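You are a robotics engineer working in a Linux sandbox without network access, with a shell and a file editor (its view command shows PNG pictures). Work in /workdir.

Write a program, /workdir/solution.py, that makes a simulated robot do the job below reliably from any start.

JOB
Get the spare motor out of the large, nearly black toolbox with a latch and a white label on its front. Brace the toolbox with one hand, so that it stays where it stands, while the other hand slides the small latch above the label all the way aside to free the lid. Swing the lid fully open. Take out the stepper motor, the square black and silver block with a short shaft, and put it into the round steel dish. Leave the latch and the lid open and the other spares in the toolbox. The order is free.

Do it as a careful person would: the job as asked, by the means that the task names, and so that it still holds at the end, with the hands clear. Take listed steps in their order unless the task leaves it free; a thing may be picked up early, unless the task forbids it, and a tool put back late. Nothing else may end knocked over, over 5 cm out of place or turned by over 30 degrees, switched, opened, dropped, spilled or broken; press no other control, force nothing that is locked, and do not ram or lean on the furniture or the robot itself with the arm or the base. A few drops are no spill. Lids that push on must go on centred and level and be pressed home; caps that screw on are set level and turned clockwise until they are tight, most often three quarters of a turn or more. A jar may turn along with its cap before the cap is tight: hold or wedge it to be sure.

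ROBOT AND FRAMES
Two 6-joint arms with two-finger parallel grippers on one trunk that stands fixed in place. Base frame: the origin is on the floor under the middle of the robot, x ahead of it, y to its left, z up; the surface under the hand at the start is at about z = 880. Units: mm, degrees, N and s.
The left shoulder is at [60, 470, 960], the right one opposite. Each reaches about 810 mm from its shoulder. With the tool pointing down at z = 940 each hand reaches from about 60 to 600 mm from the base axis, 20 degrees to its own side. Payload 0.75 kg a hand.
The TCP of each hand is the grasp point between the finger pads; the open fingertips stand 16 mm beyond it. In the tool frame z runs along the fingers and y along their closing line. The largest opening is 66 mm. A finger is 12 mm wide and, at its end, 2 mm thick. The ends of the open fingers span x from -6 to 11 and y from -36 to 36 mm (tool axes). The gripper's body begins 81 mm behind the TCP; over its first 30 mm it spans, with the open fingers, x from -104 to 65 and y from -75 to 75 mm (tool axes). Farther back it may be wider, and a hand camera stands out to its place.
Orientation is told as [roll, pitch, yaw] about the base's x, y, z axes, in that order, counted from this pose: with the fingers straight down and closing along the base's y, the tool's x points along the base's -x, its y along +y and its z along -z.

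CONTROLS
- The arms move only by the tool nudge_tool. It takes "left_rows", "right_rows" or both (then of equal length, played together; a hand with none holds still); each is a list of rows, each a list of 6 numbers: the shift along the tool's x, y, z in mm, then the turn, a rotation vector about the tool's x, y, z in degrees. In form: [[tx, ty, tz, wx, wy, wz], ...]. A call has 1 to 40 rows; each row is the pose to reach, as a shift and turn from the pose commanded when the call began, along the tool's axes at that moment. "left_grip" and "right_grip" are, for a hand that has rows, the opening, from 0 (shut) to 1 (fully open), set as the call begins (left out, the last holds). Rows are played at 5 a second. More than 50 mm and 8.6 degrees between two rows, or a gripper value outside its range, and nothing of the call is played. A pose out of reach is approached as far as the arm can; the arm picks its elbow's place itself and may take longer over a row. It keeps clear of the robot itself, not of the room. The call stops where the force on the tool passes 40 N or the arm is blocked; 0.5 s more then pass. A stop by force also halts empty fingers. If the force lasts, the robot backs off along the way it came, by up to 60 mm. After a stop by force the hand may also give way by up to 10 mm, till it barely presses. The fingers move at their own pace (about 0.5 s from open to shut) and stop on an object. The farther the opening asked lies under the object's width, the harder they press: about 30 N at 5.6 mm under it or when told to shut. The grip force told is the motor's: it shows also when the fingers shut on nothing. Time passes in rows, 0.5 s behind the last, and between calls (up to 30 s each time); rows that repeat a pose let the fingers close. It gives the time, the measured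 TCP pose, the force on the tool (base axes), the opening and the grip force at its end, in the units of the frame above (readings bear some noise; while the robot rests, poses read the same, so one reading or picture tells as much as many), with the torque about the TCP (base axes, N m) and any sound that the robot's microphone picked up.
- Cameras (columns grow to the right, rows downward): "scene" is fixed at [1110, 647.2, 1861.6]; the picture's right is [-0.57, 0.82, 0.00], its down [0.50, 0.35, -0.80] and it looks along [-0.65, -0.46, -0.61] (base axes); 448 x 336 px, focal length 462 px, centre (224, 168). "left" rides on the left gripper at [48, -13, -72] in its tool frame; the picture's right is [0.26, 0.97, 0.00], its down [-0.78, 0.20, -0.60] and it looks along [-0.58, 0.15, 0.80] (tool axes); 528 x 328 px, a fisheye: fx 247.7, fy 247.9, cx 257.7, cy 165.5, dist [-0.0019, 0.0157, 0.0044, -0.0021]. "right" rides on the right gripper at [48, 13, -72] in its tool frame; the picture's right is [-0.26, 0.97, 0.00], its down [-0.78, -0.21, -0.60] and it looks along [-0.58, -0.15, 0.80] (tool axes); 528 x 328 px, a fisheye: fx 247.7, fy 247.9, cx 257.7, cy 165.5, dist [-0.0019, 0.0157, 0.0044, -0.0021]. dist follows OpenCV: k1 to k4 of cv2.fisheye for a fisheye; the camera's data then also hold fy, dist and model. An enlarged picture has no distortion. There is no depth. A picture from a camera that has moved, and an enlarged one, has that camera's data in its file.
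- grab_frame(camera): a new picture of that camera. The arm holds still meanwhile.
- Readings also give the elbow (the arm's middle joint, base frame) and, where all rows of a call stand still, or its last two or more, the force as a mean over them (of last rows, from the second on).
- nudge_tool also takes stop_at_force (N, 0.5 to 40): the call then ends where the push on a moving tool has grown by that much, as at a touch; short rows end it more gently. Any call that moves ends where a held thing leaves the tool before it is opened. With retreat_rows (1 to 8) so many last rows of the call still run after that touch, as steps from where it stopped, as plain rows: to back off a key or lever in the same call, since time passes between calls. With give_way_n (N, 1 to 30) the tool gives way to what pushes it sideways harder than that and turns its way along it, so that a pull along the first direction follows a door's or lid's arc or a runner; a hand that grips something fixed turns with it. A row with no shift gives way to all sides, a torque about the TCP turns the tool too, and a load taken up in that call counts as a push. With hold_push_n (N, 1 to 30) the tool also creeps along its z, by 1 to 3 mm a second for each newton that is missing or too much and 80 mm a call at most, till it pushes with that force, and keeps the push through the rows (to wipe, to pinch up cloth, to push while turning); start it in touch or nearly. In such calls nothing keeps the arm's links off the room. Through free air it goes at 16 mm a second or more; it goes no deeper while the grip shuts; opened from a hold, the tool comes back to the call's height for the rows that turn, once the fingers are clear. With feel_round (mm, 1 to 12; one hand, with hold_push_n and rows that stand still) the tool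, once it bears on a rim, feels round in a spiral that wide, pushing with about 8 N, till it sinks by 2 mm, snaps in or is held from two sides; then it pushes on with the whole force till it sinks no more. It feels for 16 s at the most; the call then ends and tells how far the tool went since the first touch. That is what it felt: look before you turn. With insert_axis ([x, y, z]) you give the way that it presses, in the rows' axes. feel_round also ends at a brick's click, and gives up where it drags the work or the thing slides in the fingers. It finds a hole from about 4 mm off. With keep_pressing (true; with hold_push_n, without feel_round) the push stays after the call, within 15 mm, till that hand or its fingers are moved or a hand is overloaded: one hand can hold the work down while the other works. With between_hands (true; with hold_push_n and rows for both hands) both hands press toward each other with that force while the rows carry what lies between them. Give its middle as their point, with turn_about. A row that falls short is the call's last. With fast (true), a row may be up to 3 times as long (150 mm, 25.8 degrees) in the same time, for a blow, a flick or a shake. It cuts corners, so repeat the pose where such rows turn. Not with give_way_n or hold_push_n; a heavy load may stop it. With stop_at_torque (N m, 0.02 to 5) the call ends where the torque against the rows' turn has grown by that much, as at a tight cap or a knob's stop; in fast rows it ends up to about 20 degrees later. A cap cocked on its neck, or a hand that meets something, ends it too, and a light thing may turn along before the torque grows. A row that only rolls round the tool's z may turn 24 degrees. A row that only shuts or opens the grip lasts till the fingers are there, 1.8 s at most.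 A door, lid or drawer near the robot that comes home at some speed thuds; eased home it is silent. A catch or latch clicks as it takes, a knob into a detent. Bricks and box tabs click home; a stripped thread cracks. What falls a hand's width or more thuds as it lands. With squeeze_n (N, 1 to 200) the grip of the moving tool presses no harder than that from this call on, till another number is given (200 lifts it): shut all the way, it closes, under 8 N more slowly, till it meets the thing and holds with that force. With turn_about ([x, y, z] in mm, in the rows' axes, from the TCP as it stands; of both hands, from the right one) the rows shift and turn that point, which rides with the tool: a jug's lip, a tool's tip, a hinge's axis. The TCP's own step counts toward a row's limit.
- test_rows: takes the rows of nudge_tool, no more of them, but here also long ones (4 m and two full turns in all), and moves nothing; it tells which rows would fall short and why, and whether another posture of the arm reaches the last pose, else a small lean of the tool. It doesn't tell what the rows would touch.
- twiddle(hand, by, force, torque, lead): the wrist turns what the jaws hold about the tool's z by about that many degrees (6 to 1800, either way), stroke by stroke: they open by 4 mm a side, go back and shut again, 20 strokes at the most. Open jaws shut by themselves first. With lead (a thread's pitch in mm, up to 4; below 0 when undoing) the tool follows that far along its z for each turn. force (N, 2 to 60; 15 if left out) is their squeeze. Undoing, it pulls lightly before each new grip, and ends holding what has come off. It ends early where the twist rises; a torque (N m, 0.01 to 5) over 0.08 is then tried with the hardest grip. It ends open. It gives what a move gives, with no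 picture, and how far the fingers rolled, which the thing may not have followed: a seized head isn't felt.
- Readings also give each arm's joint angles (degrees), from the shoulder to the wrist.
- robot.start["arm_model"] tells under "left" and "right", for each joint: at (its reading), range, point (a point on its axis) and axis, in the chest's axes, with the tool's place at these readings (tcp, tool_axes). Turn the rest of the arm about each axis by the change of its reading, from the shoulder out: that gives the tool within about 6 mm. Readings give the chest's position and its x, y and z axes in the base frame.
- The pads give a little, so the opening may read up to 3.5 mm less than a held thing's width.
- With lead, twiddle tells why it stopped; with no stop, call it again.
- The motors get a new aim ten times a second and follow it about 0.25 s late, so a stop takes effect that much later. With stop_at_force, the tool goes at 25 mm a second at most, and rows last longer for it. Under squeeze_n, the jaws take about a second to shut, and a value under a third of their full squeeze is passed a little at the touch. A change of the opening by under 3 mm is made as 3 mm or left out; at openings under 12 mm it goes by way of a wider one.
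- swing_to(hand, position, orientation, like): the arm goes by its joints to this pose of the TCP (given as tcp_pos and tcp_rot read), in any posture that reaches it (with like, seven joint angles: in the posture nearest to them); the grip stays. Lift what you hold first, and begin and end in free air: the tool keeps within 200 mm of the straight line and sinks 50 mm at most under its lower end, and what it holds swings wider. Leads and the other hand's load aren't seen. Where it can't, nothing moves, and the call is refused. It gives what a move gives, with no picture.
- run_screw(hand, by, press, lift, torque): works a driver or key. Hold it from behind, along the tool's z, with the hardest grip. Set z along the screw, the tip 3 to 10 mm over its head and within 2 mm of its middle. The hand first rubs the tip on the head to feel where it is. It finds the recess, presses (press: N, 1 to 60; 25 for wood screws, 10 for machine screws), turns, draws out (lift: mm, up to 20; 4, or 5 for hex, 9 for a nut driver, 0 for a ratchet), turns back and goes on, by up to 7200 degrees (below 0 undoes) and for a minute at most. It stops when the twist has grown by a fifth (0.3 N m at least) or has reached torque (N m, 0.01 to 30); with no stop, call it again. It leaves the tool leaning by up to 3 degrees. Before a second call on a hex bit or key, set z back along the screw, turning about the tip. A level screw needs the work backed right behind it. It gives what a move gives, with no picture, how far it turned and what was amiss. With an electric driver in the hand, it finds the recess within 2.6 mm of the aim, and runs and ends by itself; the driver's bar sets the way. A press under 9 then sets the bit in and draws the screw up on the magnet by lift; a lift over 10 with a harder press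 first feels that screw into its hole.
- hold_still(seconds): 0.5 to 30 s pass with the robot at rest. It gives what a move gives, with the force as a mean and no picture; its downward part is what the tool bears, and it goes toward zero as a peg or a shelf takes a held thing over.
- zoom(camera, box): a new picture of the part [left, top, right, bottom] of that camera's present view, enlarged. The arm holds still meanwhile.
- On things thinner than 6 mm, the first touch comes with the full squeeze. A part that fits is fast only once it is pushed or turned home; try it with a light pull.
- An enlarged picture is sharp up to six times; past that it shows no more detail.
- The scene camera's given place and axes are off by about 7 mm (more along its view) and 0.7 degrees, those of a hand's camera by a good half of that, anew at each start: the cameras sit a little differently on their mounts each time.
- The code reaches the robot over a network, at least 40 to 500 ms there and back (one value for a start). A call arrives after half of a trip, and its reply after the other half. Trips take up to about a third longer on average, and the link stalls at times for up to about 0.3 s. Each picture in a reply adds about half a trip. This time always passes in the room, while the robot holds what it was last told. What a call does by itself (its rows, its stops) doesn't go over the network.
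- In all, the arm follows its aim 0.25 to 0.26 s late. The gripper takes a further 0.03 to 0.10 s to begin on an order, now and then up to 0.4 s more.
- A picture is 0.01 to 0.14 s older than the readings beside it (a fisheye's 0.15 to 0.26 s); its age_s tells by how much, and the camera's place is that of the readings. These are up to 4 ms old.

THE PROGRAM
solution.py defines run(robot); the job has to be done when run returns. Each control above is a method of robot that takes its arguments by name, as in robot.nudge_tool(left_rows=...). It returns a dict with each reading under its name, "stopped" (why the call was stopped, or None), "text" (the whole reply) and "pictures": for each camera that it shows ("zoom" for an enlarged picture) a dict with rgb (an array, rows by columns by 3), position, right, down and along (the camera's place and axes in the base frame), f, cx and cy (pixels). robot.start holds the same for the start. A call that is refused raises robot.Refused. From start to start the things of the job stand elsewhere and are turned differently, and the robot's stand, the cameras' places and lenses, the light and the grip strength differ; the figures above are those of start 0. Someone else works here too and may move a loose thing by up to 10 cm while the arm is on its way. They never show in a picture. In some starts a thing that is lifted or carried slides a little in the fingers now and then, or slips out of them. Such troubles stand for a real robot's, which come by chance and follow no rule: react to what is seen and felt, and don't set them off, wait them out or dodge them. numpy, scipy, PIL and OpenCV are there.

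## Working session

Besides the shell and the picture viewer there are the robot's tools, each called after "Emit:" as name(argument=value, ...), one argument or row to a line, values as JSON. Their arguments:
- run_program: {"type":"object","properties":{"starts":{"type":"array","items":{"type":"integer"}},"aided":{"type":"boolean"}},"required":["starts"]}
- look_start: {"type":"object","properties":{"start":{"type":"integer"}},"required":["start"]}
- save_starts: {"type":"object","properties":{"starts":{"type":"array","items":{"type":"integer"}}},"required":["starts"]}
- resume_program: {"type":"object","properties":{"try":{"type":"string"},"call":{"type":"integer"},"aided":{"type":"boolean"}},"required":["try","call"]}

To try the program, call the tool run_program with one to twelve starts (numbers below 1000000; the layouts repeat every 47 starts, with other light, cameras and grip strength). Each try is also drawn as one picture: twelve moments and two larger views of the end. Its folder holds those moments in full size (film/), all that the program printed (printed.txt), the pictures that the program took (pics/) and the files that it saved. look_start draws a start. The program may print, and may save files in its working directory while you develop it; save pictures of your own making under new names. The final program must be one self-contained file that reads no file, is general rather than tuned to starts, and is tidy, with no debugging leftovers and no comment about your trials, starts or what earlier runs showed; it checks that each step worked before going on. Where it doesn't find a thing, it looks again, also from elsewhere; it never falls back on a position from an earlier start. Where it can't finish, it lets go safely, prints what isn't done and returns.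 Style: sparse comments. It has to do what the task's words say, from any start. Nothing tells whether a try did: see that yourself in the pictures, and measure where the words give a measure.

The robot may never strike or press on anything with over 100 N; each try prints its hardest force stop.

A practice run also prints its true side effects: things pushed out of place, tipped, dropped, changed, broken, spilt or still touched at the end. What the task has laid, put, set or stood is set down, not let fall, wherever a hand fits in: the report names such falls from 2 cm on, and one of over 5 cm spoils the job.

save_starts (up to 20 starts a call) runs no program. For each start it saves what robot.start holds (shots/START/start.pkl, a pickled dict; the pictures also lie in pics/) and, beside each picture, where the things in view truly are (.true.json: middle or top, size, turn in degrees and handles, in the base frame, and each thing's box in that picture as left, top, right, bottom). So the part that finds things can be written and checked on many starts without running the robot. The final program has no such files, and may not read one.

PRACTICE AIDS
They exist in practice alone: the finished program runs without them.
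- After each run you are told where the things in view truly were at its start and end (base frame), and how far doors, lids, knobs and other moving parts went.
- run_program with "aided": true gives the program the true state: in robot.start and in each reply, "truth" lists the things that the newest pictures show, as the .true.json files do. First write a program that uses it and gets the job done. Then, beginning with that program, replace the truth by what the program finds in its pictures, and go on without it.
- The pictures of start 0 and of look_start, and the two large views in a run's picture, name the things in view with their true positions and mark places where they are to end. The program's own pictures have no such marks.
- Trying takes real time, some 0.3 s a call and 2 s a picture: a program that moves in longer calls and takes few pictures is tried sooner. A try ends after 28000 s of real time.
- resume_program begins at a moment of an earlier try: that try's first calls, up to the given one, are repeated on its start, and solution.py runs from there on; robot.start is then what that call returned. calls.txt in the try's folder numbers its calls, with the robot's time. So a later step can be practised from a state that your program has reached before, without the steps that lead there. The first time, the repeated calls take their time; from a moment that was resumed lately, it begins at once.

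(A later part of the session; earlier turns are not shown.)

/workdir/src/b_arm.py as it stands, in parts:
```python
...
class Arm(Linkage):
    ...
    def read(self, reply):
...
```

Emit:
run_program(
  starts=[186,189,226,190,213,193,195],
  aided=true,
)

```text
start 186: the program ran to its end; ended at 426 s after 260 calls; force stops 1, the hardest at 40 N; side effects: none; picture: runs/041_start186/film.png
truly, at the start (base frame, mm): spares case middle [406.0, -31.0, 924.0], turned 5.0 degrees; spares case latch middle [412.0, -102.0, 965.0], slid to 0.0 (shut 0.0, open 26.0); spares case lid middle [405.0, -29.0, 977.0], turned to -0.0 degrees (shut 0.0, open 96.0); steel parts dish middle [317.0, 326.0, 901.0], turned -175.0 degrees; glass wash jar middle [540.0, 470.0, 925.0], turned -90.0 degrees; frame corner middle [480.0, 300.0, 889.0], turned -90.0 degrees; wire brush middle [540.0, 690.0, 900.0], turned -87.0 degrees; empty spool middle [655.0, 535.0, 903.0], turned -82.0 degrees
truly, at the end (base frame, mm): spares case middle [408.0, -13.0, 924.0], turned 11.0 degrees; spares case latch middle [447.0, -78.0, 965.0], slid to 26.0 (shut 0.0, open 26.0); spares case lid middle [392.0, 71.0, 1034.0], turned to 96.0 degrees (shut 0.0, open 96.0); stepper motor middle [319.0, 328.0, 923.0], turned 106.0 degrees; steel parts dish middle [317.0, 326.0, 901.0], turned -175.0 degrees; frame corner screw middle [449.0, 322.0, 902.0], turned to 0.0 degrees (shut 0.0, open 1440.0); glass wash jar middle [540.0, 470.0, 925.0], turned -90.0 degrees; frame corner middle [480.0, 300.0, 889.0], turned -90.0 degrees; wire brush middle [540.0, 690.0, 900.0], turned -87.0 degrees; empty spool middle [655.0, 535.0, 903.0], turned -82.0 degrees
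truly, parts that move: spares case latch slides from 0 (shut) to 26 (open) mm: 0 at the start, 0 to 26 on the way, 26 at the end; spares case lid turns from 0 (shut) to 96 (open) degrees: -0 at the start, -0 to 96 on the way, 96 at the end; frame corner screw turns from 0 (shut) to 1440 (open) degrees: 0 at the start, 0 to 0 on the way, 0 at the end; printer door turns from 0 (shut) to 100 (open) degrees: 57.1 at the start, 57.1 to 57.1 on the way, 57.1 at the end; printer menu dial turns from 0 (shut) to 240 (open) degrees: 0 at the start, 0 to 0 on the way, 0 at the end; filament dryer dial turns from 0 (shut) to 180 (open) degrees: 0 at the start, 0 to 0 on the way, 0 at the end
Done: the toolbox is open and the motor is in the dish.

start 189: the program ran to its end; ended at 1011 s after 752 calls; force stops 4, the hardest at 40 N; side effects: spares case was pushed out of place; picture: runs/041_start189/film.png
truly, at the start (base frame, mm): spares case middle [512.0, -112.0, 924.0], turned 0.0 degrees; spares case latch middle [512.0, -183.0, 965.0], slid to 0.0 (shut 0.0, open 26.0); spares case lid middle [512.0, -110.0, 977.0], turned to -0.0 degrees (shut 0.0, open 96.0); steel parts dish middle [473.0, 213.0, 901.0], turned -2.0 degrees; glass wash jar middle [540.0, 470.0, 925.0], turned -90.0 degrees; wire brush middle [540.0, 690.0, 900.0], turned -87.0 degrees; frame corner middle [607.0, 300.0, 889.0], turned -90.0 degrees; empty spool middle [655.0, 535.0, 903.0], turned -82.0 degrees
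truly, at the end (base frame, mm): spares case middle [536.0, -51.0, 924.0], turned 37.0 degrees; spares case latch middle [600.0, -92.0, 965.0], slid to 26.0 (shut 0.0, open 26.0); spares case lid middle [485.0, 17.0, 1034.0], turned to 95.6 degrees (shut 0.0, open 96.0); stepper motor middle [478.0, 218.0, 923.0], turned 80.0 degrees; steel parts dish middle [473.0, 213.0, 901.0], turned -2.0 degrees; glass wash jar middle [540.0, 470.0, 925.0], turned -90.0 degrees; wire brush middle [540.0, 690.0, 900.0], turned -87.0 degrees; frame corner screw middle [576.0, 322.0, 902.0], turned to 0.0 degrees (shut 0.0, open 1440.0); frame corner middle [607.0, 300.0, 889.0], turned -90.0 degrees; empty spool middle [655.0, 535.0, 903.0], turned -82.0 degrees; printer door middle [743.0, -471.0, 1053.0], turned to 57.1 degrees (shut 0.0, open 100.0)
truly, parts that move: spares case latch slides from 0 (shut) to 26 (open) mm: 0 at the start, 0 to 26 on the way, 26 at the end; spares case lid turns from 0 (shut) to 96 (open) degrees: -0 at the start, -0 to 95.6 on the way, 95.6 at the end; frame corner screw turns from 0 (shut) to 1440 (open) degrees: 0 at the start, 0 to 0 on the way, 0 at the end; printer door turns from 0 (shut) to 100 (open) degrees: 57.1 at the start, 57.1 to 57.1 on the way, 57.1 at the end; printer menu dial turns from 0 (shut) to 240 (open) degrees: 0 at the start, 0 to 0 on the way, 0 at the end; side camera turns from -40 (shut) to 40 (open) degrees: -0 at the start, -0 to -0 on the way, -0 at the end; filament dryer dial turns from 0 (shut) to 180 (open) degrees: 0 at the start, 0 to 0 on the way, 0 at the end; filament dryer lid turns from 0 (shut) to 105 (open) degrees: -0 at the start, -0 to -0 on the way, -0 at the end
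Setback: the latch is not all the way aside|Setback: the latch is not all the way aside|Setback: the latch is not all the way aside|Setback: stopped in row 7 (left hand): the held thing left t|Done: the toolbox is open and the motor is in the dish.

start 226: the program ran to its end; ended at 384 s after 202 calls; force stops 0; side effects: none; picture: runs/041_start226/film.png
truly, at the start (base frame, mm): spares case middle [561.0, 20.0, 924.0], turned 30.0 degrees; spares case latch middle [597.0, -41.0, 965.0], slid to 0.0 (shut 0.0, open 26.0); spares case lid middle [560.0, 22.0, 977.0], turned to -0.0 degrees (shut 0.0, open 96.0); steel parts dish middle [298.0, 104.0, 901.0], turned -8.0 degrees; glass wash jar middle [540.0, 470.0, 925.0], turned -90.0 degrees; frame corner middle [506.0, 300.0, 889.0], turned -90.0 degrees; wire brush middle [540.0, 690.0, 900.0], turned -87.0 degrees; empty spool middle [655.0, 535.0, 903.0], turned -82.0 degrees
truly, at the end (base frame, mm): spares case middle [562.0, 23.0, 924.0], turned 32.0 degrees; spares case latch middle [622.0, -23.0, 965.0], slid to 26.0 (shut 0.0, open 26.0); spares case lid middle [516.0, 96.0, 1034.0], turned to 96.0 degrees (shut 0.0, open 96.0); stepper motor middle [293.0, 106.0, 923.0], turned 64.0 degrees; steel parts dish middle [298.0, 104.0, 901.0], turned -8.0 degrees; glass wash jar middle [540.0, 470.0, 925.0], turned -90.0 degrees; frame corner middle [506.0, 300.0, 889.0], turned -90.0 degrees; wire brush middle [540.0, 690.0, 900.0], turned -87.0 degrees; empty spool middle [655.0, 535.0, 903.0], turned -82.0 degrees
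truly, parts that move: spares case latch slides from 0 (shut) to 26 (open) mm: 0 at the start, 0 to 26 on the way, 26 at the end; spares case lid turns from 0 (shut) to 96 (open) degrees: -0 at the start, -0 to 96 on the way, 96 at the end; frame corner screw turns from 0 (shut) to 1440 (open) degrees: 0 at the start, 0 to 0 on the way, 0 at the end; printer menu dial turns from 0 (shut) to 240 (open) degrees: 0 at the start, 0 to 0 on the way, 0 at the end; printer door turns from 0 (shut) to 100 (open) degrees: 57.1 at the start, 57.1 to 57.1 on the way, 57.1 at the end; side camera turns from -40 (shut) to 40 (open) degrees: -0 at the start, -0 to -0 on the way, -0 at the end; filament dryer dial turns from 0 (shut) to 180 (open) degrees: 0 at the start, 0 to 0 on the way, 0 at the end
Setback: the motor is not where it was|Setback: the motor is not where it was|Setback: the motor is not where it was|Done: the toolbox is open and the motor is in the dish.

start 190: the program ran to its end; ended at 655 s after 308 calls; force stops 0; side effects: none; picture: runs/041_start190/film.png
truly, at the start (base frame, mm): spares case middle [439.0, -57.0, 924.0], turned 19.0 degrees; spares case latch middle [462.0, -124.0, 965.0], slid to 0.0 (shut 0.0, open 26.0); spares case lid middle [438.0, -55.0, 977.0], turned to -0.0 degrees (shut 0.0, open 96.0); steel parts dish middle [288.0, 200.0, 901.0], turned -92.0 degrees; frame corner screw middle [409.0, 322.0, 902.0], turned to -0.0 degrees (shut 0.0, open 1440.0); frame corner middle [440.0, 300.0, 889.0], turned -90.0 degrees; glass wash jar middle [540.0, 470.0, 925.0], turned -90.0 degrees; wire brush middle [540.0, 690.0, 900.0], turned -87.0 degrees; empty spool middle [655.0, 535.0, 903.0], turned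 -82.0 degrees
truly, at the end (base frame, mm): spares case middle [440.0, -53.0, 924.0], turned 20.0 degrees; spares case latch middle [489.0, -111.0, 965.0], slid to 26.0 (shut 0.0, open 26.0); spares case lid middle [411.0, 27.0, 1034.0], turned to 96.0 degrees (shut 0.0, open 96.0); stepper motor middle [289.0, 195.0, 923.0], turned 35.0 degrees; steel parts dish middle [288.0, 200.0, 901.0], turned -92.0 degrees; frame corner screw middle [409.0, 322.0, 902.0], turned to -0.0 degrees (shut 0.0, open 1440.0); frame corner middle [440.0, 300.0, 889.0], turned -90.0 degrees; glass wash jar middle [540.0, 470.0, 925.0], turned -90.0 degrees; wire brush middle [540.0, 690.0, 900.0], turned -87.0 degrees; empty spool middle [655.0, 535.0, 903.0], turned -82.0 degrees
truly, parts that move: spares case latch slides from 0 (shut) to 26 (open) mm: 0 at the start, 0 to 26 on the way, 26 at the end; spares case lid turns from 0 (shut) to 96 (open) degrees: -0 at the start, -0 to 96 on the way, 96 at the end; frame corner screw turns from 0 (shut) to 1440 (open) degrees: -0 at the start, -0 to -0 on the way, -0 at the end; printer door turns from 0 (shut) to 100 (open) degrees: 57.1 at the start, 57.1 to 57.1 on the way, 57.1 at the end; printer menu dial turns from 0 (shut) to 240 (open) degrees: 0 at the start, 0 to 0 on the way, 0 at the end; side camera turns from -40 (shut) to 40 (open) degrees: -0 at the start, -0 to -0 on the way, -0 at the end; filament dryer dial turns from 0 (shut) to 180 (open) degrees: 0 at the start, 0 to 0 on the way, 0 at the end
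Setback: stopped in row 5 (right hand): the held thing left |Setback: the motor does not stand as it did|Setback: the motor is not in the fingers|Setback: the dish is not where it was|Done: the toolbox is open and the motor is in the dish.

start 213: the program ran to its end; ended at 400 s after 218 calls; force stops 1, the hardest at 40 N; side effects: none; picture: runs/041_start213/film.png
truly, at the start (base frame, mm): spares case middle [441.0, -85.0, 924.0], turned 10.0 degrees; spares case latch middle [453.0, -155.0, 965.0], slid to 0.0 (shut 0.0, open 26.0); spares case lid middle [440.0, -82.0, 977.0], turned to -0.0 degrees (shut 0.0, open 96.0); steel parts dish middle [340.0, 123.0, 901.0], turned -9.0 degrees; glass wash jar middle [540.0, 570.0, 925.0], turned -90.0 degrees; frame corner middle [551.0, 247.0, 889.0], turned -90.0 degrees
truly, at the end (base frame, mm): spares case middle [447.0, -77.0, 924.0], turned 15.0 degrees; spares case latch middle [490.0, -138.0, 965.0], slid to 26.0 (shut 0.0, open 26.0); spares case lid middle [425.0, 6.0, 1034.0], turned to 96.0 degrees (shut 0.0, open 96.0); stepper motor middle [335.0, 116.0, 923.0], turned 77.0 degrees; steel parts dish middle [340.0, 123.0, 901.0], turned -9.0 degrees; glass wash jar middle [540.0, 570.0, 925.0], turned -90.0 degrees; frame corner screw middle [520.0, 269.0, 902.0], turned to -0.0 degrees (shut 0.0, open 1440.0); frame corner middle [551.0, 247.0, 889.0], turned -90.0 degrees; wire brush middle [540.0, 790.0, 900.0], turned -87.0 degrees
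truly, parts that move: spares case latch slides from 0 (shut) to 26 (open) mm: 0 at the start, 0 to 26 on the way, 26 at the end; spares case lid turns from 0 (shut) to 96 (open) degrees: -0 at the start, -0 to 96 on the way, 96 at the end; frame corner screw turns from 0 (shut) to 1440 (open) degrees: -0 at the start, -0 to -0 on the way, -0 at the end; printer door turns from 0 (shut) to 100 (open) degrees: 57.1 at the start, 57.1 to 57.1 on the way, 57.1 at the end; printer menu dial turns from 0 (shut) to 240 (open) degrees: 0 at the start, 0 to 0 on the way, 0 at the end; right belt tension knob turns from 0 (shut) to 180 (open) degrees: 180 at the start, 180 to 180 on the way, 180 at the end
Setback: the motor is not in the fingers|Done: the toolbox is open and the motor is in the dish.

start 193: the program ran to its end; ended at 206 s after 123 calls; force stops 0; side effects: none; picture: runs/041_start193/film.png
truly, at the start (base frame, mm): spares case middle [541.0, -82.0, 924.0], turned -99.0 degrees; spares case latch middle [471.0, -71.0, 965.0], slid to 0.0 (shut 0.0, open 26.0); spares case lid middle [544.0, -82.0, 977.0], turned to -0.0 degrees (shut 0.0, open 96.0); steel parts dish middle [418.0, 209.0, 901.0], turned -64.0 degrees; glass wash jar middle [590.0, 470.0, 925.0], turned -90.0 degrees; wire brush middle [590.0, 690.0, 900.0], turned -87.0 degrees
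truly, at the end (base frame, mm): spares case middle [546.0, -89.0, 924.0], turned -95.0 degrees; spares case latch middle [473.0, -109.0, 965.0], slid to 26.0 (shut 0.0, open 26.0); spares case lid middle [631.0, -96.0, 1034.0], turned to 96.0 degrees (shut 0.0, open 96.0); stepper motor middle [421.0, 216.0, 923.0], turned -118.0 degrees; steel parts dish middle [418.0, 209.0, 901.0], turned -64.0 degrees; glass wash jar middle [590.0, 470.0, 925.0], turned -90.0 degrees; wire brush middle [590.0, 690.0, 900.0], turned -87.0 degrees
truly, parts that move: spares case latch slides from 0 (shut) to 26 (open) mm: 0 at the start, 0 to 26 on the way, 26 at the end; spares case lid turns from 0 (shut) to 96 (open) degrees: -0 at the start, -0 to 96 on the way, 96 at the end; frame corner screw turns from 0 (shut) to 1440 (open) degrees: 0 at the start, 0 to 0 on the way, 0 at the end; filament dryer dial turns from 0 (shut) to 180 (open) degrees: 0 at the start, 0 to 0 on the way, 0 at the end; left belt tension knob turns from 0 (shut) to 180 (open) degrees: 180 at the start, 180 to 180 on the way, 180 at the end; side camera turns from -40 (shut) to 40 (open) degrees: -0 at the start, -0 to -0 on the way, -0 at the end; printer door turns from 0 (shut) to 100 (open) degrees: 57.1 at the start, 57.1 to 57.1 on the way, 57.1 at the end
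Done: the toolbox is open and the motor is in the dish.

start 195: the program ran to its end; ended at 241 s after 133 calls; force stops 0; side effects: none; picture: runs/041_start195/film.png
truly, at the start (base frame, mm): spares case middle [363.0, -60.0, 924.0], turned -131.0 degrees; spares case latch middle [309.0, -13.0, 965.0], slid to 0.0 (shut 0.0, open 26.0); spares case lid middle [365.0, -61.0, 977.0], turned to -0.0 degrees (shut 0.0, open 96.0); steel parts dish middle [319.0, 266.0, 901.0], turned -38.0 degrees; glass wash jar middle [540.0, 520.0, 925.0], turned -90.0 degrees; frame corner middle [551.0, 229.0, 889.0], turned -90.0 degrees; wire brush middle [540.0, 740.0, 900.0], turned -87.0 degrees
truly, at the end (base frame, mm): spares case middle [366.0, -63.0, 924.0], turned -132.0 degrees; spares case latch middle [296.0, -34.0, 965.0], slid to 26.0 (shut 0.0, open 26.0); spares case lid middle [429.0, -120.0, 1034.0], turned to 96.0 degrees (shut 0.0, open 96.0); stepper motor middle [316.0, 261.0, 923.0], turned -118.0 degrees; steel parts dish middle [319.0, 266.0, 901.0], turned -38.0 degrees; glass wash jar middle [540.0, 520.0, 925.0], turned -90.0 degrees; frame corner screw middle [520.0, 251.0, 902.0], turned to -0.0 degrees (shut 0.0, open 1440.0); frame corner middle [551.0, 229.0, 889.0], turned -90.0 degrees; wire brush middle [540.0, 740.0, 900.0], turned -87.0 degrees; empty spool middle [655.0, 585.0, 903.0], turned -82.0 degrees
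truly, parts that move: spares case latch slides from 0 (shut) to 26 (open) mm: 0 at the start, 0 to 26 on the way, 26 at the end; spares case lid turns from 0 (shut) to 96 (open) degrees: -0 at the start, -0 to 96 on the way, 96 at the end; frame corner screw turns from 0 (shut) to 1440 (open) degrees: -0 at the start, -0 to -0 on the way, -0 at the end; left belt tension knob turns from 0 (shut) to 180 (open) degrees: 180 at the start, 180 to 180 on the way, 180 at the end; side camera turns from -40 (shut) to 40 (open) degrees: -0 at the start, -0 to -0 on the way, -0 at the end
Done: the toolbox is open and the motor is in the dish.
```

```bash
cd /workdir; f(){ grep -vE "^  (sight|dish|label)|^calib|== latched" runs/041_start$1/out.txt | cut -c1-105 | awk '/^latch/{p=1} /^== lid/{p=0} p' | sed -n 1,$2p | sed 's/the force on the tool passed.*/FORCE/'; }; f 189 100; echo; f 186 60
```

```text
latch right (57, 31, 0) brace [-62.  36. -90.] [-87 -22 105]
  anchor right [18.1 22.7 -8.4] [-2.7 -0.1  6.2] 30 7
  outline 0.65
  anchor left [27.8 42.3  7.7] [1.  4.2 0.5] 51 4
  brace [-60.  36. -90.] [-72   0 105]
  anchor right [ 0.1 -1.4  0.8] [ 0.2 -0.2  0.5] 29 7
   bear 22 [ 1.7 -2.  19.5] [-0.5  1.8 -1.3] T 1 -2 0 L0.0
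  anchor right [-1.9  3.2  0.4] [ 0.1  0.1 -0.6] 30 7
  offset 0.5 T 1 -2 0 L0.0
  latch start [ -4.2 -75.4  84.2] 0.2 0.9
   latch -1.2 -74.7 84.4 F0.1 r19 brace 0.3 0.1 0.2 c0.0 p22 r20 T 1 -1 0 L0.0
   latch 0.6 -73.5 84.6 F0.1 r21 brace 1.2 0.6 0.1 c0.0 p22 r20 T 1 0 1 L0.0
   latch 1.9 -72.3 84.9 F1.0 r11 brace 2.3 1.6 -0.1 c0.3 p22 r17 T 2 2 2 L0.0
   latch 2.6 -71.3 84.9 F2.5 r17 brace 2.3 1.8 -0.1 c0.5 p22 r22 T 2 3 2 L0.1
REPLY left stopped in row 2 (left hand): FORCE
   bear 20 [ 2.3 -3.4 11.9] [-0.6  1.4 -1.3] T 3 3 2 L0.1
  anchor right [-4.5 -4.3 -0.3] [-0.  -0.  -1.9] 25 5
  offset 0.5 T 2 4 2 L0.1
  latch start [ -5.7 -74.2  84. ] -0.0 0.93
   latch -2.4 -74.2 84.3 F0.1 r15 brace -0.3 0.6 0.2 c0.0 p20 r14 T 2 4 2 L0.1
   latch -0.3 -73.4 83.2 F0.1 r18 brace -0.1 0.8 0.2 c0.0 p20 r15 T 2 5 2 L0.1
   latch 0.8 -72.3 83.1 F0.8 r20 brace 0.3 1.2 0.4 c0.0 p20 r14 T 2 6 3 L0.1
   latch 1.6 -71.7 82.6 F2.0 r15 brace 1.1 2.1 0.1 c0.2 p20 r36 T 3 7 3 L0.2
   latch 2.1 -71.1 82.9 F3.9 r9 brace 0.9 2.4 0.1 c0.4 p20 r23 T 3 7 3 L0.2
   latch 2.5 -71.0 83.8 F5.8 r13 brace 0.2 3.3 0.0 c0.6 p20 r32 T 3 8 3 L0.2
   latch 2.6 -70.8 84.5 F7.7 r17 brace 0.2 3.2 -0.1 c0.7 p20 r18 T 3 8 4 L0.3
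   latch 3.6 -70.3 84.3 F9.1 r25 brace 0.7 3.5 -0.1 c0.7 p20 r19 T 3 8 4 L0.3
   latch 4.4 -70.0 84.3 F10.6 r23 brace 0.8 3.7 -0.1 c1.0 p20 r15 T 4 9 4 L0.4
   latch 6.3 -70.0 84.8 F11.6 r18 brace 0.6 3.6 0.0 c1.0 p20 r13 T 5 9 5 L0.4
   latch 8.2 -69.5 84.8 F12.5 r25 brace 1.5 3.2 0.1 c1.3 p20 r17 T 6 9 5 L0.5
   latch 10.0 -68.8 84.8 F13.5 r27 brace 1.3 3.1 0.3 c1.3 p20 r16 T 6 10 6 L0.5
   latch 12.0 -68.6 84.9 F14.4 r27 brace 0.9 3.1 0.3 c1.3 p20 r15 T 8 11 6 L0.5
   latch 14.0 -68.1 85.2 F15.4 r24 brace -0.2 2.8 -0.1 c1.4 p20 r16 T 9 11 7 L0.6
   latch 14.8 -68.4 85.1 F17.2 r26 brace -1.0 2.6 -0.1 c1.6 p20 r14 T 10 11 7 L0.7
   latch 31.3 -86.3 90.8 F1.3 r10 brace -1.5 2.6 0.2 c0.1 p20 r25 T 10 11 8 L0.7
  anchor right [-21.4  -4.1   0.7] [-0.1  0.1 -5.8] 21 3
  offset 1.0 T 10 11 8 L0.7
  latch start [ -7.1 -73.4  85.6] -0.0 0.98
   latch -4.3 -72.4 85.7 F0.1 r15 brace -1.6 2.7 0.1 c0.1 p20 r18 T 10 11 8 L0.7
   latch -2.9 -72.6 85.4 F0.7 r14 brace -1.6 2.7 0.1 c0.1 p20 r19 T 10 11 8 L0.7
   latch -0.4 -71.8 85.7 F1.1 r13 brace -1.5 2.7 0.1 c0.1 p20 r18 T 10 11 8 L0.7
   latch 0.3 -71.3 85.6 F2.5 r23 brace -1.2 2.9 0.1 c0.1 p20 r17 T 11 12 8 L0.7
   latch 2.1 -70.0 85.8 F3.7 r15 brace 0.1 3.5 -0.3 c0.3 p20 r17 T 11 14 9 L0.8
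   latch 3.0 -69.6 85.8 F5.8 r25 brace 0.5 3.5 -0.3 c0.5 p20 r32 T 12 14 9 L0.8
   latch 3.6 -68.7 85.8 F8.4 r17 brace 1.0 3.6 -0.1 c0.8 p20 r14 T 12 15 9 L0.9
   latch 4.2 -68.4 85.8 F10.9 r22 brace 1.0 3.6 -0.1 c1.1 p20 r13 T 12 15 10 L1.0
   latch 5.7 -68.2 85.8 F12.8 r28 brace 0.9 3.7 0.0 c1.2 p20 r16 T 13 15 10 L1.0
   latch 7.7 -67.9 85.9 F14.8 r25 brace 0.2 3.4 -0.1 c1.4 p20 r16 T 14 16 10 L1.1
   latch 9.4 -67.9 86.1 F16.8 r27 brace -2.2 2.3 -0.1 c1.5 p20 r30 T 16 15 11 L1.2
   latch 12.0 -69.1 85.8 F17.3 r28 brace -2.7 1.5 0.2 c1.5 p20 r28 T 17 15 11 L1.2
   latch 28.2 -87.3 90.4 F2.1 r14 brace -3.4 2.2 -0.3 c0.2 p20 r14 T 18 16 12 L1.2
  anchor right [-18.   -2.7  -1.7] [-0.2  0.1 -4.2] 33 6
  offset 1.5 T 18 16 12 L1.2
  latch start [ -7.1 -72.7  85.5] 0.7 0.99
   latch -6.6 -71.7 85.0 F0.2 r15 brace -3.3 2.3 -0.1 c0.0 p20 r14 T 18 16 12 L1.2
   latch -5.3 -71.7 85.3 F0.1 r16 brace -3.3 2.3 -0.1 c0.0 p20 r16 T 18 16 12 L1.2
   latch -4.0 -71.9 85.3 F0.2 r16 brace -3.3 2.3 -0.1 c0.0 p20 r14 T 18 16 12 L1.2
   latch -2.4 -71.7 85.1 F0.3 r17 brace -3.3 2.3 -0.1 c0.0 p20 r15 T 18 16 12 L1.2
   latch -1.4 -71.6 84.7 F0.8 r19 brace -3.3 2.3 -0.1 c0.0 p20 r14 T 18 16 12 L1.2
   latch -1.1 -70.8 84.3 F1.8 r20 brace -3.3 2.3 -0.2 c0.2 p20 r20 T 18 16 12 L1.2
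   latch 4.1 -72.5 88.9 F0.1 r5 brace -2.7 2.3 0.1 c0.0 p20 r15 T 18 17 13 L1.3
   latch 7.2 -71.2 85.7 F0.1 r17 brace -2.7 2.3 0.2 c0.0 p20 r14 T 18 17 13 L1.3
   latch 11.0 -71.1 86.4 F0.1 r16 brace -2.7 2.3 0.2 c0.0 p20 r16 T 18 17 13 L1.3
   latch 13.5 -71.3 86.4 F0.1 r18 brace -2.7 2.3 0.2 c0.0 p20 r16 T 18 17 13 L1.3
   latch 16.4 -72.0 85.7 F0.1 r18 brace -2.7 2.3 0.2 c0.0 p20 r15 T 18 17 13 L1.3
   latch 18.4 -72.3 86.1 F0.1 r18 brace -2.7 2.3 0.2 c0.0 p20 r14 T 18 17 13 L1.3
   latch 20.0 -72.1 85.5 F0.1 r17 brace -2.7 2.3 0.2 c0.0 p20 r14 T 18 17 13 L1.3
   latch 22.0 -72.2 86.0 F0.1 r19 brace -2.6 2.3 0.2 c0.0 p20 r15 T 18 17 13 L1.3
   latch 23.6 -72.1 86.0 F0.1 r19 brace -2.6 2.4 0.2 c0.0 p20 r14 T 18 17 13 L1.3
   latch 24.7 -72.0 85.7 F0.1 r19 brace -2.6 2.4 0.2 c0.0 p20 r13 T 18 17 13 L1.3
   latch 25.9 -72.1 85.5 F0.1 r19 brace -2.6 2.4 0.1 c0.0 p20 r14 T 18 17 12 L1.3
   latch 27.4 -71.9 85.8 F0.1 r18 brace -2.6 2.4 0.1 c0.0 p20 r13 T 18 17 12 L1.3
  anchor right [-1.8 -3.1 -0.6] [-0.   0.2 -0.5] 33 7
  offset 1.5 T 18 17 12 L1.3
Setback: the latch is not all the way aside
== survey
plan to get a view 1.1
  outline 0.76
  anchor left [ 5.  13.8 -2.9] [ 1.9  2.6 -1.6] 15 4
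  front 0.57
SURVEY box [537. -79.] 16 dish [506. 216.] lid 0
plan to the latch with the toolbox braced 10.2
== latch
latch right (43, 31, 0) brace [-69.  36. -90.] [-50   0 105]
  anchor right [ 9.2 25.2 -7.8] [-2.7 -0.3  5.6] 28 6
  outline 0.76
  anchor left [17.1 26.5 11.7] [0.4 1.8 2.1] 45 5
  brace [-71.  36. -90.] [-72   0 105]
  anchor right [-1.4  0.8 -0.1] [0.2 0.1 0.1] 31 6
   bear 22 [ 2.5 -1.8 19.6] [-0.2  0.6 -1.1] T 19 16 13 L1.3
  anchor right [0.1 0.7 0.3] [-0.  -0.  -0.2] 32 6
  offset 1.5 T 19 16 13 L1.3
  latch start [ -7.3 -74.9  83.6] -0.6 0.52
   latch -6.8 -75.4 82.9 F0.1 r18 brace 0.0 0.3 -0.1 c0.0 p22 r21 T 19 17 13 L1.3
   latch -4.9 -75.3 84.0 F0.1 r15 brace -0.1 0.3 -0.1 c0.0 p22 r20 T 19 17 13 L1.3
   latch -3.2 -75.4 84.1 F0.1 r16 brace 0.0 0.3 0.0 c0.0 p22 r21 T 19 17 13 L1.3
   latch -1.7 -75.3 84.0 F0.1 r18 brace 0.0 0.3 0.0 c0.0 p22 r21 T 19 17 13 L1.3
   latch -0.2 -75.4 84.1 F0.1 r16 brace 0.0 0.4 0.0 c0.0 p22 r21 T 19 17 13 L1.3
   latch 0.7 -75.1 84.0 F0.1 r17 brace 0.1 0.4 -0.1 c0.0 p22 r20 T 19 17 13 L1.3
   latch 0.9 -75.1 83.9 F0.1 r21 brace -0.0 0.3 0.0 c0.0 p22 r20 T 19 17 13 L1.3

latch right (78, 37, 0) brace [-69.  58.   0.] [-72 -42 105]
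  anchor right [20.   2.   0.1] [ 1.7 -1.2 -0.2] 20 2
  outline 0.76
  anchor left [ 7.5 -0.8 -0.8] [ 1.2 -0.1  0. ] 8 1
  brace [-69.  58.   0.] [-72 -42 105]
  anchor right [-2.  -1.5  0.8] [ 0.1  0.  -0.1] 18 2
   bear 28 [ 4.1 -8.9 28.9] [-0.4  1.   0. ] T -0 -1 0 L0.0
  anchor right [-0.7  2.2  0.2] [-0.1  0.  -0. ] 18 2
  offset 0.5 T -0 -1 0 L0.0
  latch start [ -6.6 -75.2  84. ] -0.0 1.28
   latch -1.9 -75.3 83.7 F0.1 r16 brace 0.0 0.3 -0.1 c0.0 p28 r28 T 0 0 0 L0.0
   latch -0.5 -75.0 82.0 F0.1 r22 brace 0.1 0.4 -0.1 c0.0 p28 r29 T 0 0 0 L0.0
   latch 0.0 -74.6 82.5 F0.6 r22 brace 0.4 0.7 -0.2 c0.0 p28 r29 T 0 0 0 L0.0
   latch 0.5 -74.4 82.2 F1.2 r23 brace 0.7 0.9 -0.2 c0.0 p28 r28 T 0 1 1 L0.0
REPLY left stopped in row 2 (left hand): FORCE
   bear 26 [  6.7 -13.4  21.1] [-0.1  0.3 -0.3] T 1 2 1 L0.1
  anchor right [-1.4 -3.  -0.5] [ 0.1  0.1 -0.9] 16 2
  offset 0.25 T 1 3 1 L0.1
  latch start [ -6.9 -74.9  84. ] 0.0 1.29
   latch -2.2 -75.1 83.9 F0.1 r16 brace -0.1 0.9 -0.1 c0.0 p26 r23 T 1 3 1 L0.1
   latch 0.5 -74.6 83.7 F0.1 r12 brace 0.0 1.1 -0.1 c0.0 p26 r21 T 1 3 1 L0.1
   latch 2.2 -73.1 83.1 F0.3 r23 brace 1.0 1.9 0.1 c0.0 p26 r20 T 1 5 2 L0.1
   latch 3.2 -72.2 83.8 F1.3 r21 brace 1.9 2.5 -0.0 c0.3 p26 r25 T 2 6 2 L0.1
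   latch 3.5 -71.9 83.3 F2.9 r9 brace 2.0 2.6 -0.0 c0.4 p26 r26 T 2 6 2 L0.2
   latch 3.9 -71.9 83.8 F4.2 r9 brace 2.2 2.9 0.1 c0.4 p26 r26 T 3 7 2 L0.2
   latch 4.8 -71.4 85.9 F5.6 r9 brace 2.8 3.2 0.1 c0.8 p26 r31 T 3 7 3 L0.3
   latch 5.3 -71.1 86.8 F7.3 r14 brace 2.9 3.3 0.2 c0.9 p26 r21 T 3 8 3 L0.4
  anchor right [-4.6 -5.3  0.1] [ 0.  -0.1 -1.8] 13 4
  offset 0.75 T 3 8 3 L0.4
  latch start [ -5.2 -75.1  83.7] -0.0 1.29
   latch -1.1 -74.9 83.8 F0.1 r15 brace 2.2 3.9 0.3 c0.3 p26 r15 T 3 8 3 L0.4
   latch 0.5 -74.4 83.5 F0.1 r19 brace 2.2 4.1 0.3 c0.3 p26 r16 T 3 8 3 L0.4
   latch 1.0 -74.0 82.4 F0.8 r20 brace 2.3 4.3 0.2 c0.3 p26 r16 T 2 9 3 L0.4
   latch 1.4 -73.7 82.6 F1.5 r16 brace 2.7 4.4 -0.1 c0.3 p26 r18 T 2 9 3 L0.5
   latch 1.7 -73.6 83.1 F2.2 r15 brace 3.2 4.6 -0.1 c0.5 p26 r18 T 3 10 3 L0.5
   latch 2.3 -73.2 83.2 F3.1 r6 brace 3.2 4.8 -0.1 c0.5 p26 r18 T 3 10 3 L0.5
   latch 3.1 -72.8 84.4 F4.1 r17 brace 3.8 4.9 -0.0 c0.8 p26 r22 T 3 11 4 L0.6
   latch 4.3 -71.7 83.1 F5.5 r25 brace 4.4 5.2 -0.0 c1.0 p26 r21 T 3 12 4 L0.7
   latch 4.6 -71.6 83.2 F7.2 r8 brace 4.5 5.3 -0.0 c1.1 p26 r23 T 3 12 4 L0.7
   latch 4.8 -71.5 83.5 F9.3 r19 brace 4.4 5.2 -0.0 c1.3 p26 r23 T 3 12 4 L0.8
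   latch 5.3 -71.6 83.7 F11.5 r13 brace 4.4 5.1 -0.0 c1.5 p26 r19 T 3 12 4 L1.3
  anchor right [-4.9 -4.3 -0.3] [-0.   0.1 -1.5] 12 5
  offset 1.75 T 3 12 4 L1.3
  latch start [ -6.2 -74.7  83. ] 0.1 1.3
   latch -2.0 -74.8 84.3 F0.1 r16 brace 4.1 5.4 0.1 c0.5 p26 r20 T 3 12 4 L1.3
   latch 0.9 -74.6 82.2 F0.1 r21 brace 4.1 5.6 0.0 c0.5 p26 r20 T 3 12 5 L1.4
   latch 1.6 -73.8 82.5 F0.8 r24 brace 4.5 5.8 -0.1 c0.5 p26 r21 T 3 13 5 L1.4
   latch 2.2 -73.3 82.0 F1.7 r18 brace 5.0 6.0 -0.2 c0.7 p26 r30 T 3 14 5 L1.4
   latch 2.7 -73.1 82.7 F2.8 r15 brace 5.1 6.1 0.1 c0.7 p26 r28 T 3 14 5 L1.4
   latch 3.2 -72.9 82.8 F4.0 r26 brace 5.4 6.0 0.0 c1.0 p26 r30 T 3 14 6 L1.5
   latch 3.5 -72.7 82.2 F5.2 r25 brace 5.5 6.0 0.1 c1.0 p26 r30 T 3 14 6 L1.6
   latch 4.9 -72.5 83.9 F6.0 r25 brace 6.2 6.1 -0.0 c1.3 p26 r28 T 4 15 6 L1.8
   latch 5.4 -72.3 83.4 F7.3 r25 brace 6.2 6.1 -0.0 c1.3 p26 r27 T 4 15 6 L1.9
   latch 6.8 -72.1 82.7 F8.1 r29 brace 6.3 6.1 -0.0 c1.5 p26 r27 T 4 15 6 L3.6
   latch 7.4 -72.0 82.9 F9.2 r27 brace 6.3 6.1 -0.0 c1.5 p26 r27 T 4 15 6 L3.9
   latch 9.3 -72.0 83.8 F9.7 r29 brace 6.3 6.0 -0.0 c1.5 p26 r26 T 4 15 6 L5.8
   latch 12.3 -71.6 83.8 F9.8 r29 brace 6.2 6.0 -0.0 c1.6 p26 r21 T 4 15 6 L8.8
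   latch 15.4 -71.5 83.8 F9.8 r30 brace 6.2 6.0 0.1 c1.6 p26 r20 T 4 15 6 L11.7
   latch 18.8 -71.4 84.1 F9.6 r30 brace 6.0 5.9 0.1 c1.6 p26 r20 T 4 15 6 L15.0
   latch 21.0 -71.2 84.0 F10.0 r30 brace 6.0 5.9 0.1 c1.6 p26 r21 T 4 15 6 L17.2
```

```bash
cd /workdir; cat runs/*/out.txt | grep -oE "REPLY (left|right) stopped in row [0-9]+ \((left|right) hand\): the force" | awk '{print $2,$7}' | sort | uniq -c; cat runs/*/out.txt | grep -E "^   latch" | grep -oE "p[0-9]+ r[0-9]+" | awk '{print substr($2,2)}' | sort -n | uniq -c | tail -12 | tr '\n' ';'; echo; cat > t47.py <<'E'
import glob,re,numpy as np
for f in sorted(glob.glob('runs/03[3-9]_*/out.txt')+glob.glob('runs/04*/out.txt')):
    o=open(f).read();L=re.findall(r'^   latch (\S+) (\S+) \S+ F(\S+) r\S+ brace (\S+) (\S+) \S+ c\S+ p(\S+) r\S+ ?(T.*)?$',o,re.M)
    if not L: continue
    a=np.array([[float(v) for v in l[:6]] for l in L]);x=a[:,0]-a[:,3];m=(x>7)&(x<20)&(a[:,2]>1)
    b=re.findall(r'brace (\[.*?\]) (\[.*?\])',o)[-1];st=len(re.findall('left stopped.*force',o));n=o.count('latch start')
    print(f[5:-8],re.findall(r'^latch (\w).*?\((.*?)\)',o,re.M)[-1],b[0].replace('.','').replace(' ',''),b[1][:-4],'F%.0f'%(np.median(a[m,2]) if m.any() else -1),'p',int(a[-1,5]),'pushes',n,'stops',st,L[-1][6])
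E
python3 t47.py
```

```text
     35 left (left
      3 right (right
     88 29;    103 30;     50 31;     36 32;     14 33;      7 34;     11 35;      5 36;      6 37;      5 38;      2 39;      1 40;
037_start118 ('l', '85, 44, 0') [2103690] [-25 -22  F10 p 28 pushes 1 stops 0 T 2 1 0 L26.0
037_start119 ('r', '78, 37, 0') [-553690] [-50 -22  F6 p 28 pushes 1 stops 1 T 1 2 1 L26.0
037_start124 ('r', '85, 37, 0') [1636-90] [-72 -42  F9 p 28 pushes 1 stops 0 T -0 2 0 L26.0
037_start125 ('r', '85, 44, 0') [-92890] [-72 -42  F15 p 28 pushes 1 stops 0 T 1 4 2 L26.0
037_start126 ('r', '85, 37, 0') [-1728-90] [-72 -42  F13 p 28 pushes 1 stops 0 T 1 4 2 L26.0
037_start127 ('r', '64, 25, 0') [1028-90] [-72 -42  F15 p 28 pushes 1 stops 0 T 2 2 1 L26.0
037_start128 ('l', '85, 37, 0') [1974590] [ 50 -22  F13 p 28 pushes 1 stops 0 T 4 3 1 L26.0
037_start129 ('r', '85, 37, 0') [1660] [-50 -22  F8 p 28 pushes 1 stops 0 T 0 0 1 L26.0
037_start130 ('r', '78, 37, 0') [336-90] [-72 -42  F10 p 28 pushes 1 stops 0 T 4 0 2 L26.0
037_start131 ('r', '71, 37, 0') [-745-90] [-72 -42  F11 p 28 pushes 1 stops 0 T 11 1 5 L26.0
037_start132 ('r', '29, 25, 0') [-733690] [  0 -22  F4 p 24 pushes 5 stops 2 T 1 5 2 L21.3
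037_start133 ('l', '71, 37, 0') [-1013690] [ 72 -42  F9 p 28 pushes 1 stops 0 T 1 -2 1 L26.0
038_start119 ('r', '78, 37, 0') [-553690] [-50 -22  F5 p 28 pushes 1 stops 0 T 2 3 1 L26.0
038_start131 ('r', '71, 37, 0') [-745-90] [-72 -42  F10 p 28 pushes 1 stops 0 T -1 4 2 L26.0
038_start132 ('r', '36, 25, 0') [-8136-90] [ 50 -22  F-1 p 25 pushes 2 stops 2 T 2 1 2 L26.0
038_start134 ('l', '64, 31, 0') [208660] [ 50 -22  F6 p 28 pushes 1 stops 0 T 0 2 -1 L26.0
038_start135 ('l', '78, 31, 0') [23345-90] [  0 -22  F12 p 28 pushes 1 stops 0 T -0 -1 -1 L26.0
038_start136 ('l', '71, 31, 0') [211660] [ 50 -22  F14 p 28 pushes 1 stops 0 T 4 0 3 L26.0
040_start138 ('r', '64, 37, 0') [-828-90] [-72 -42  F8 p 28 pushes 1 stops 0 
040_start139 ('r', '78, 37, 0') [-69580] [-72 -42  F14 p 28 pushes 1 stops 0 
040_start140 ('r', '71, 37, 0') [-228-90] [-72 -42  F9 p 28 pushes 1 stops 0 
040_start141 ('r', '78, 37, 0') [436-90] [-72 -42  F13 p 28 pushes 1 stops 0 
040_start142 ('r', '71, 31, 0') [-6136-90] [-72 -22  F6 p 28 pushes 1 stops 4 
040_start143 ('r', '71, 37, 0') [-683690] [ 50 -22  F8 p 28 pushes 1 stops 0 
040_start144 ('r', '85, 44, 0') [528-90] [-72 -42  F8 p 28 pushes 1 stops 0 
040_start145 ('r', '78, 37, 0') [-645-90] [-72 -42  F13 p 28 pushes 1 stops 0 
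040_start146 ('r', '85, 37, 0') [2128-90] [-72 -42  F14 p 24 pushes 3 stops 2 
040_start179 ('r', '36, 12, 0') [-753690] [ 50 -22  F4 p 26 pushes 16 stops 10 
041_start186 ('r', '78, 37, 0') [-69580] [-72 -42  F10 p 26 pushes 4 stops 1 T 4 16 7 L26.0
041_start189 ('r', '36, 37, 0') [-1002890] [  0   0  F12 p 25 pushes 13 stops 4 T 24 61 37 L26.0
041_start190 ('r', '71, 37, 0') [-8436-90] [ 50 -22  F4 p 25 pushes 1 stops 0 T 3 1 2 L26.0
041_start193 ('r', '85, 37, 0') [3728-90] [-87 -42  F11 p 27 pushes 1 stops 0 T 6 6 4 L26.0
041_start195 ('l', '85, 25, 0') [203660] [-25 -22  F8 p 28 pushes 1 stops 0 T 1 -0 0 L26.0
041_start213 ('r', '78, 37, 0') [-553690] [-50 -22  F13 p 24 pushes 2 stops 1 T 7 8 4 L26.0
041_start226 ('r', '36, 25, 0') [-7336-90] [  0 -22  F7 p 25 pushes 1 stops 0 T 3 2 2 L26.0
```

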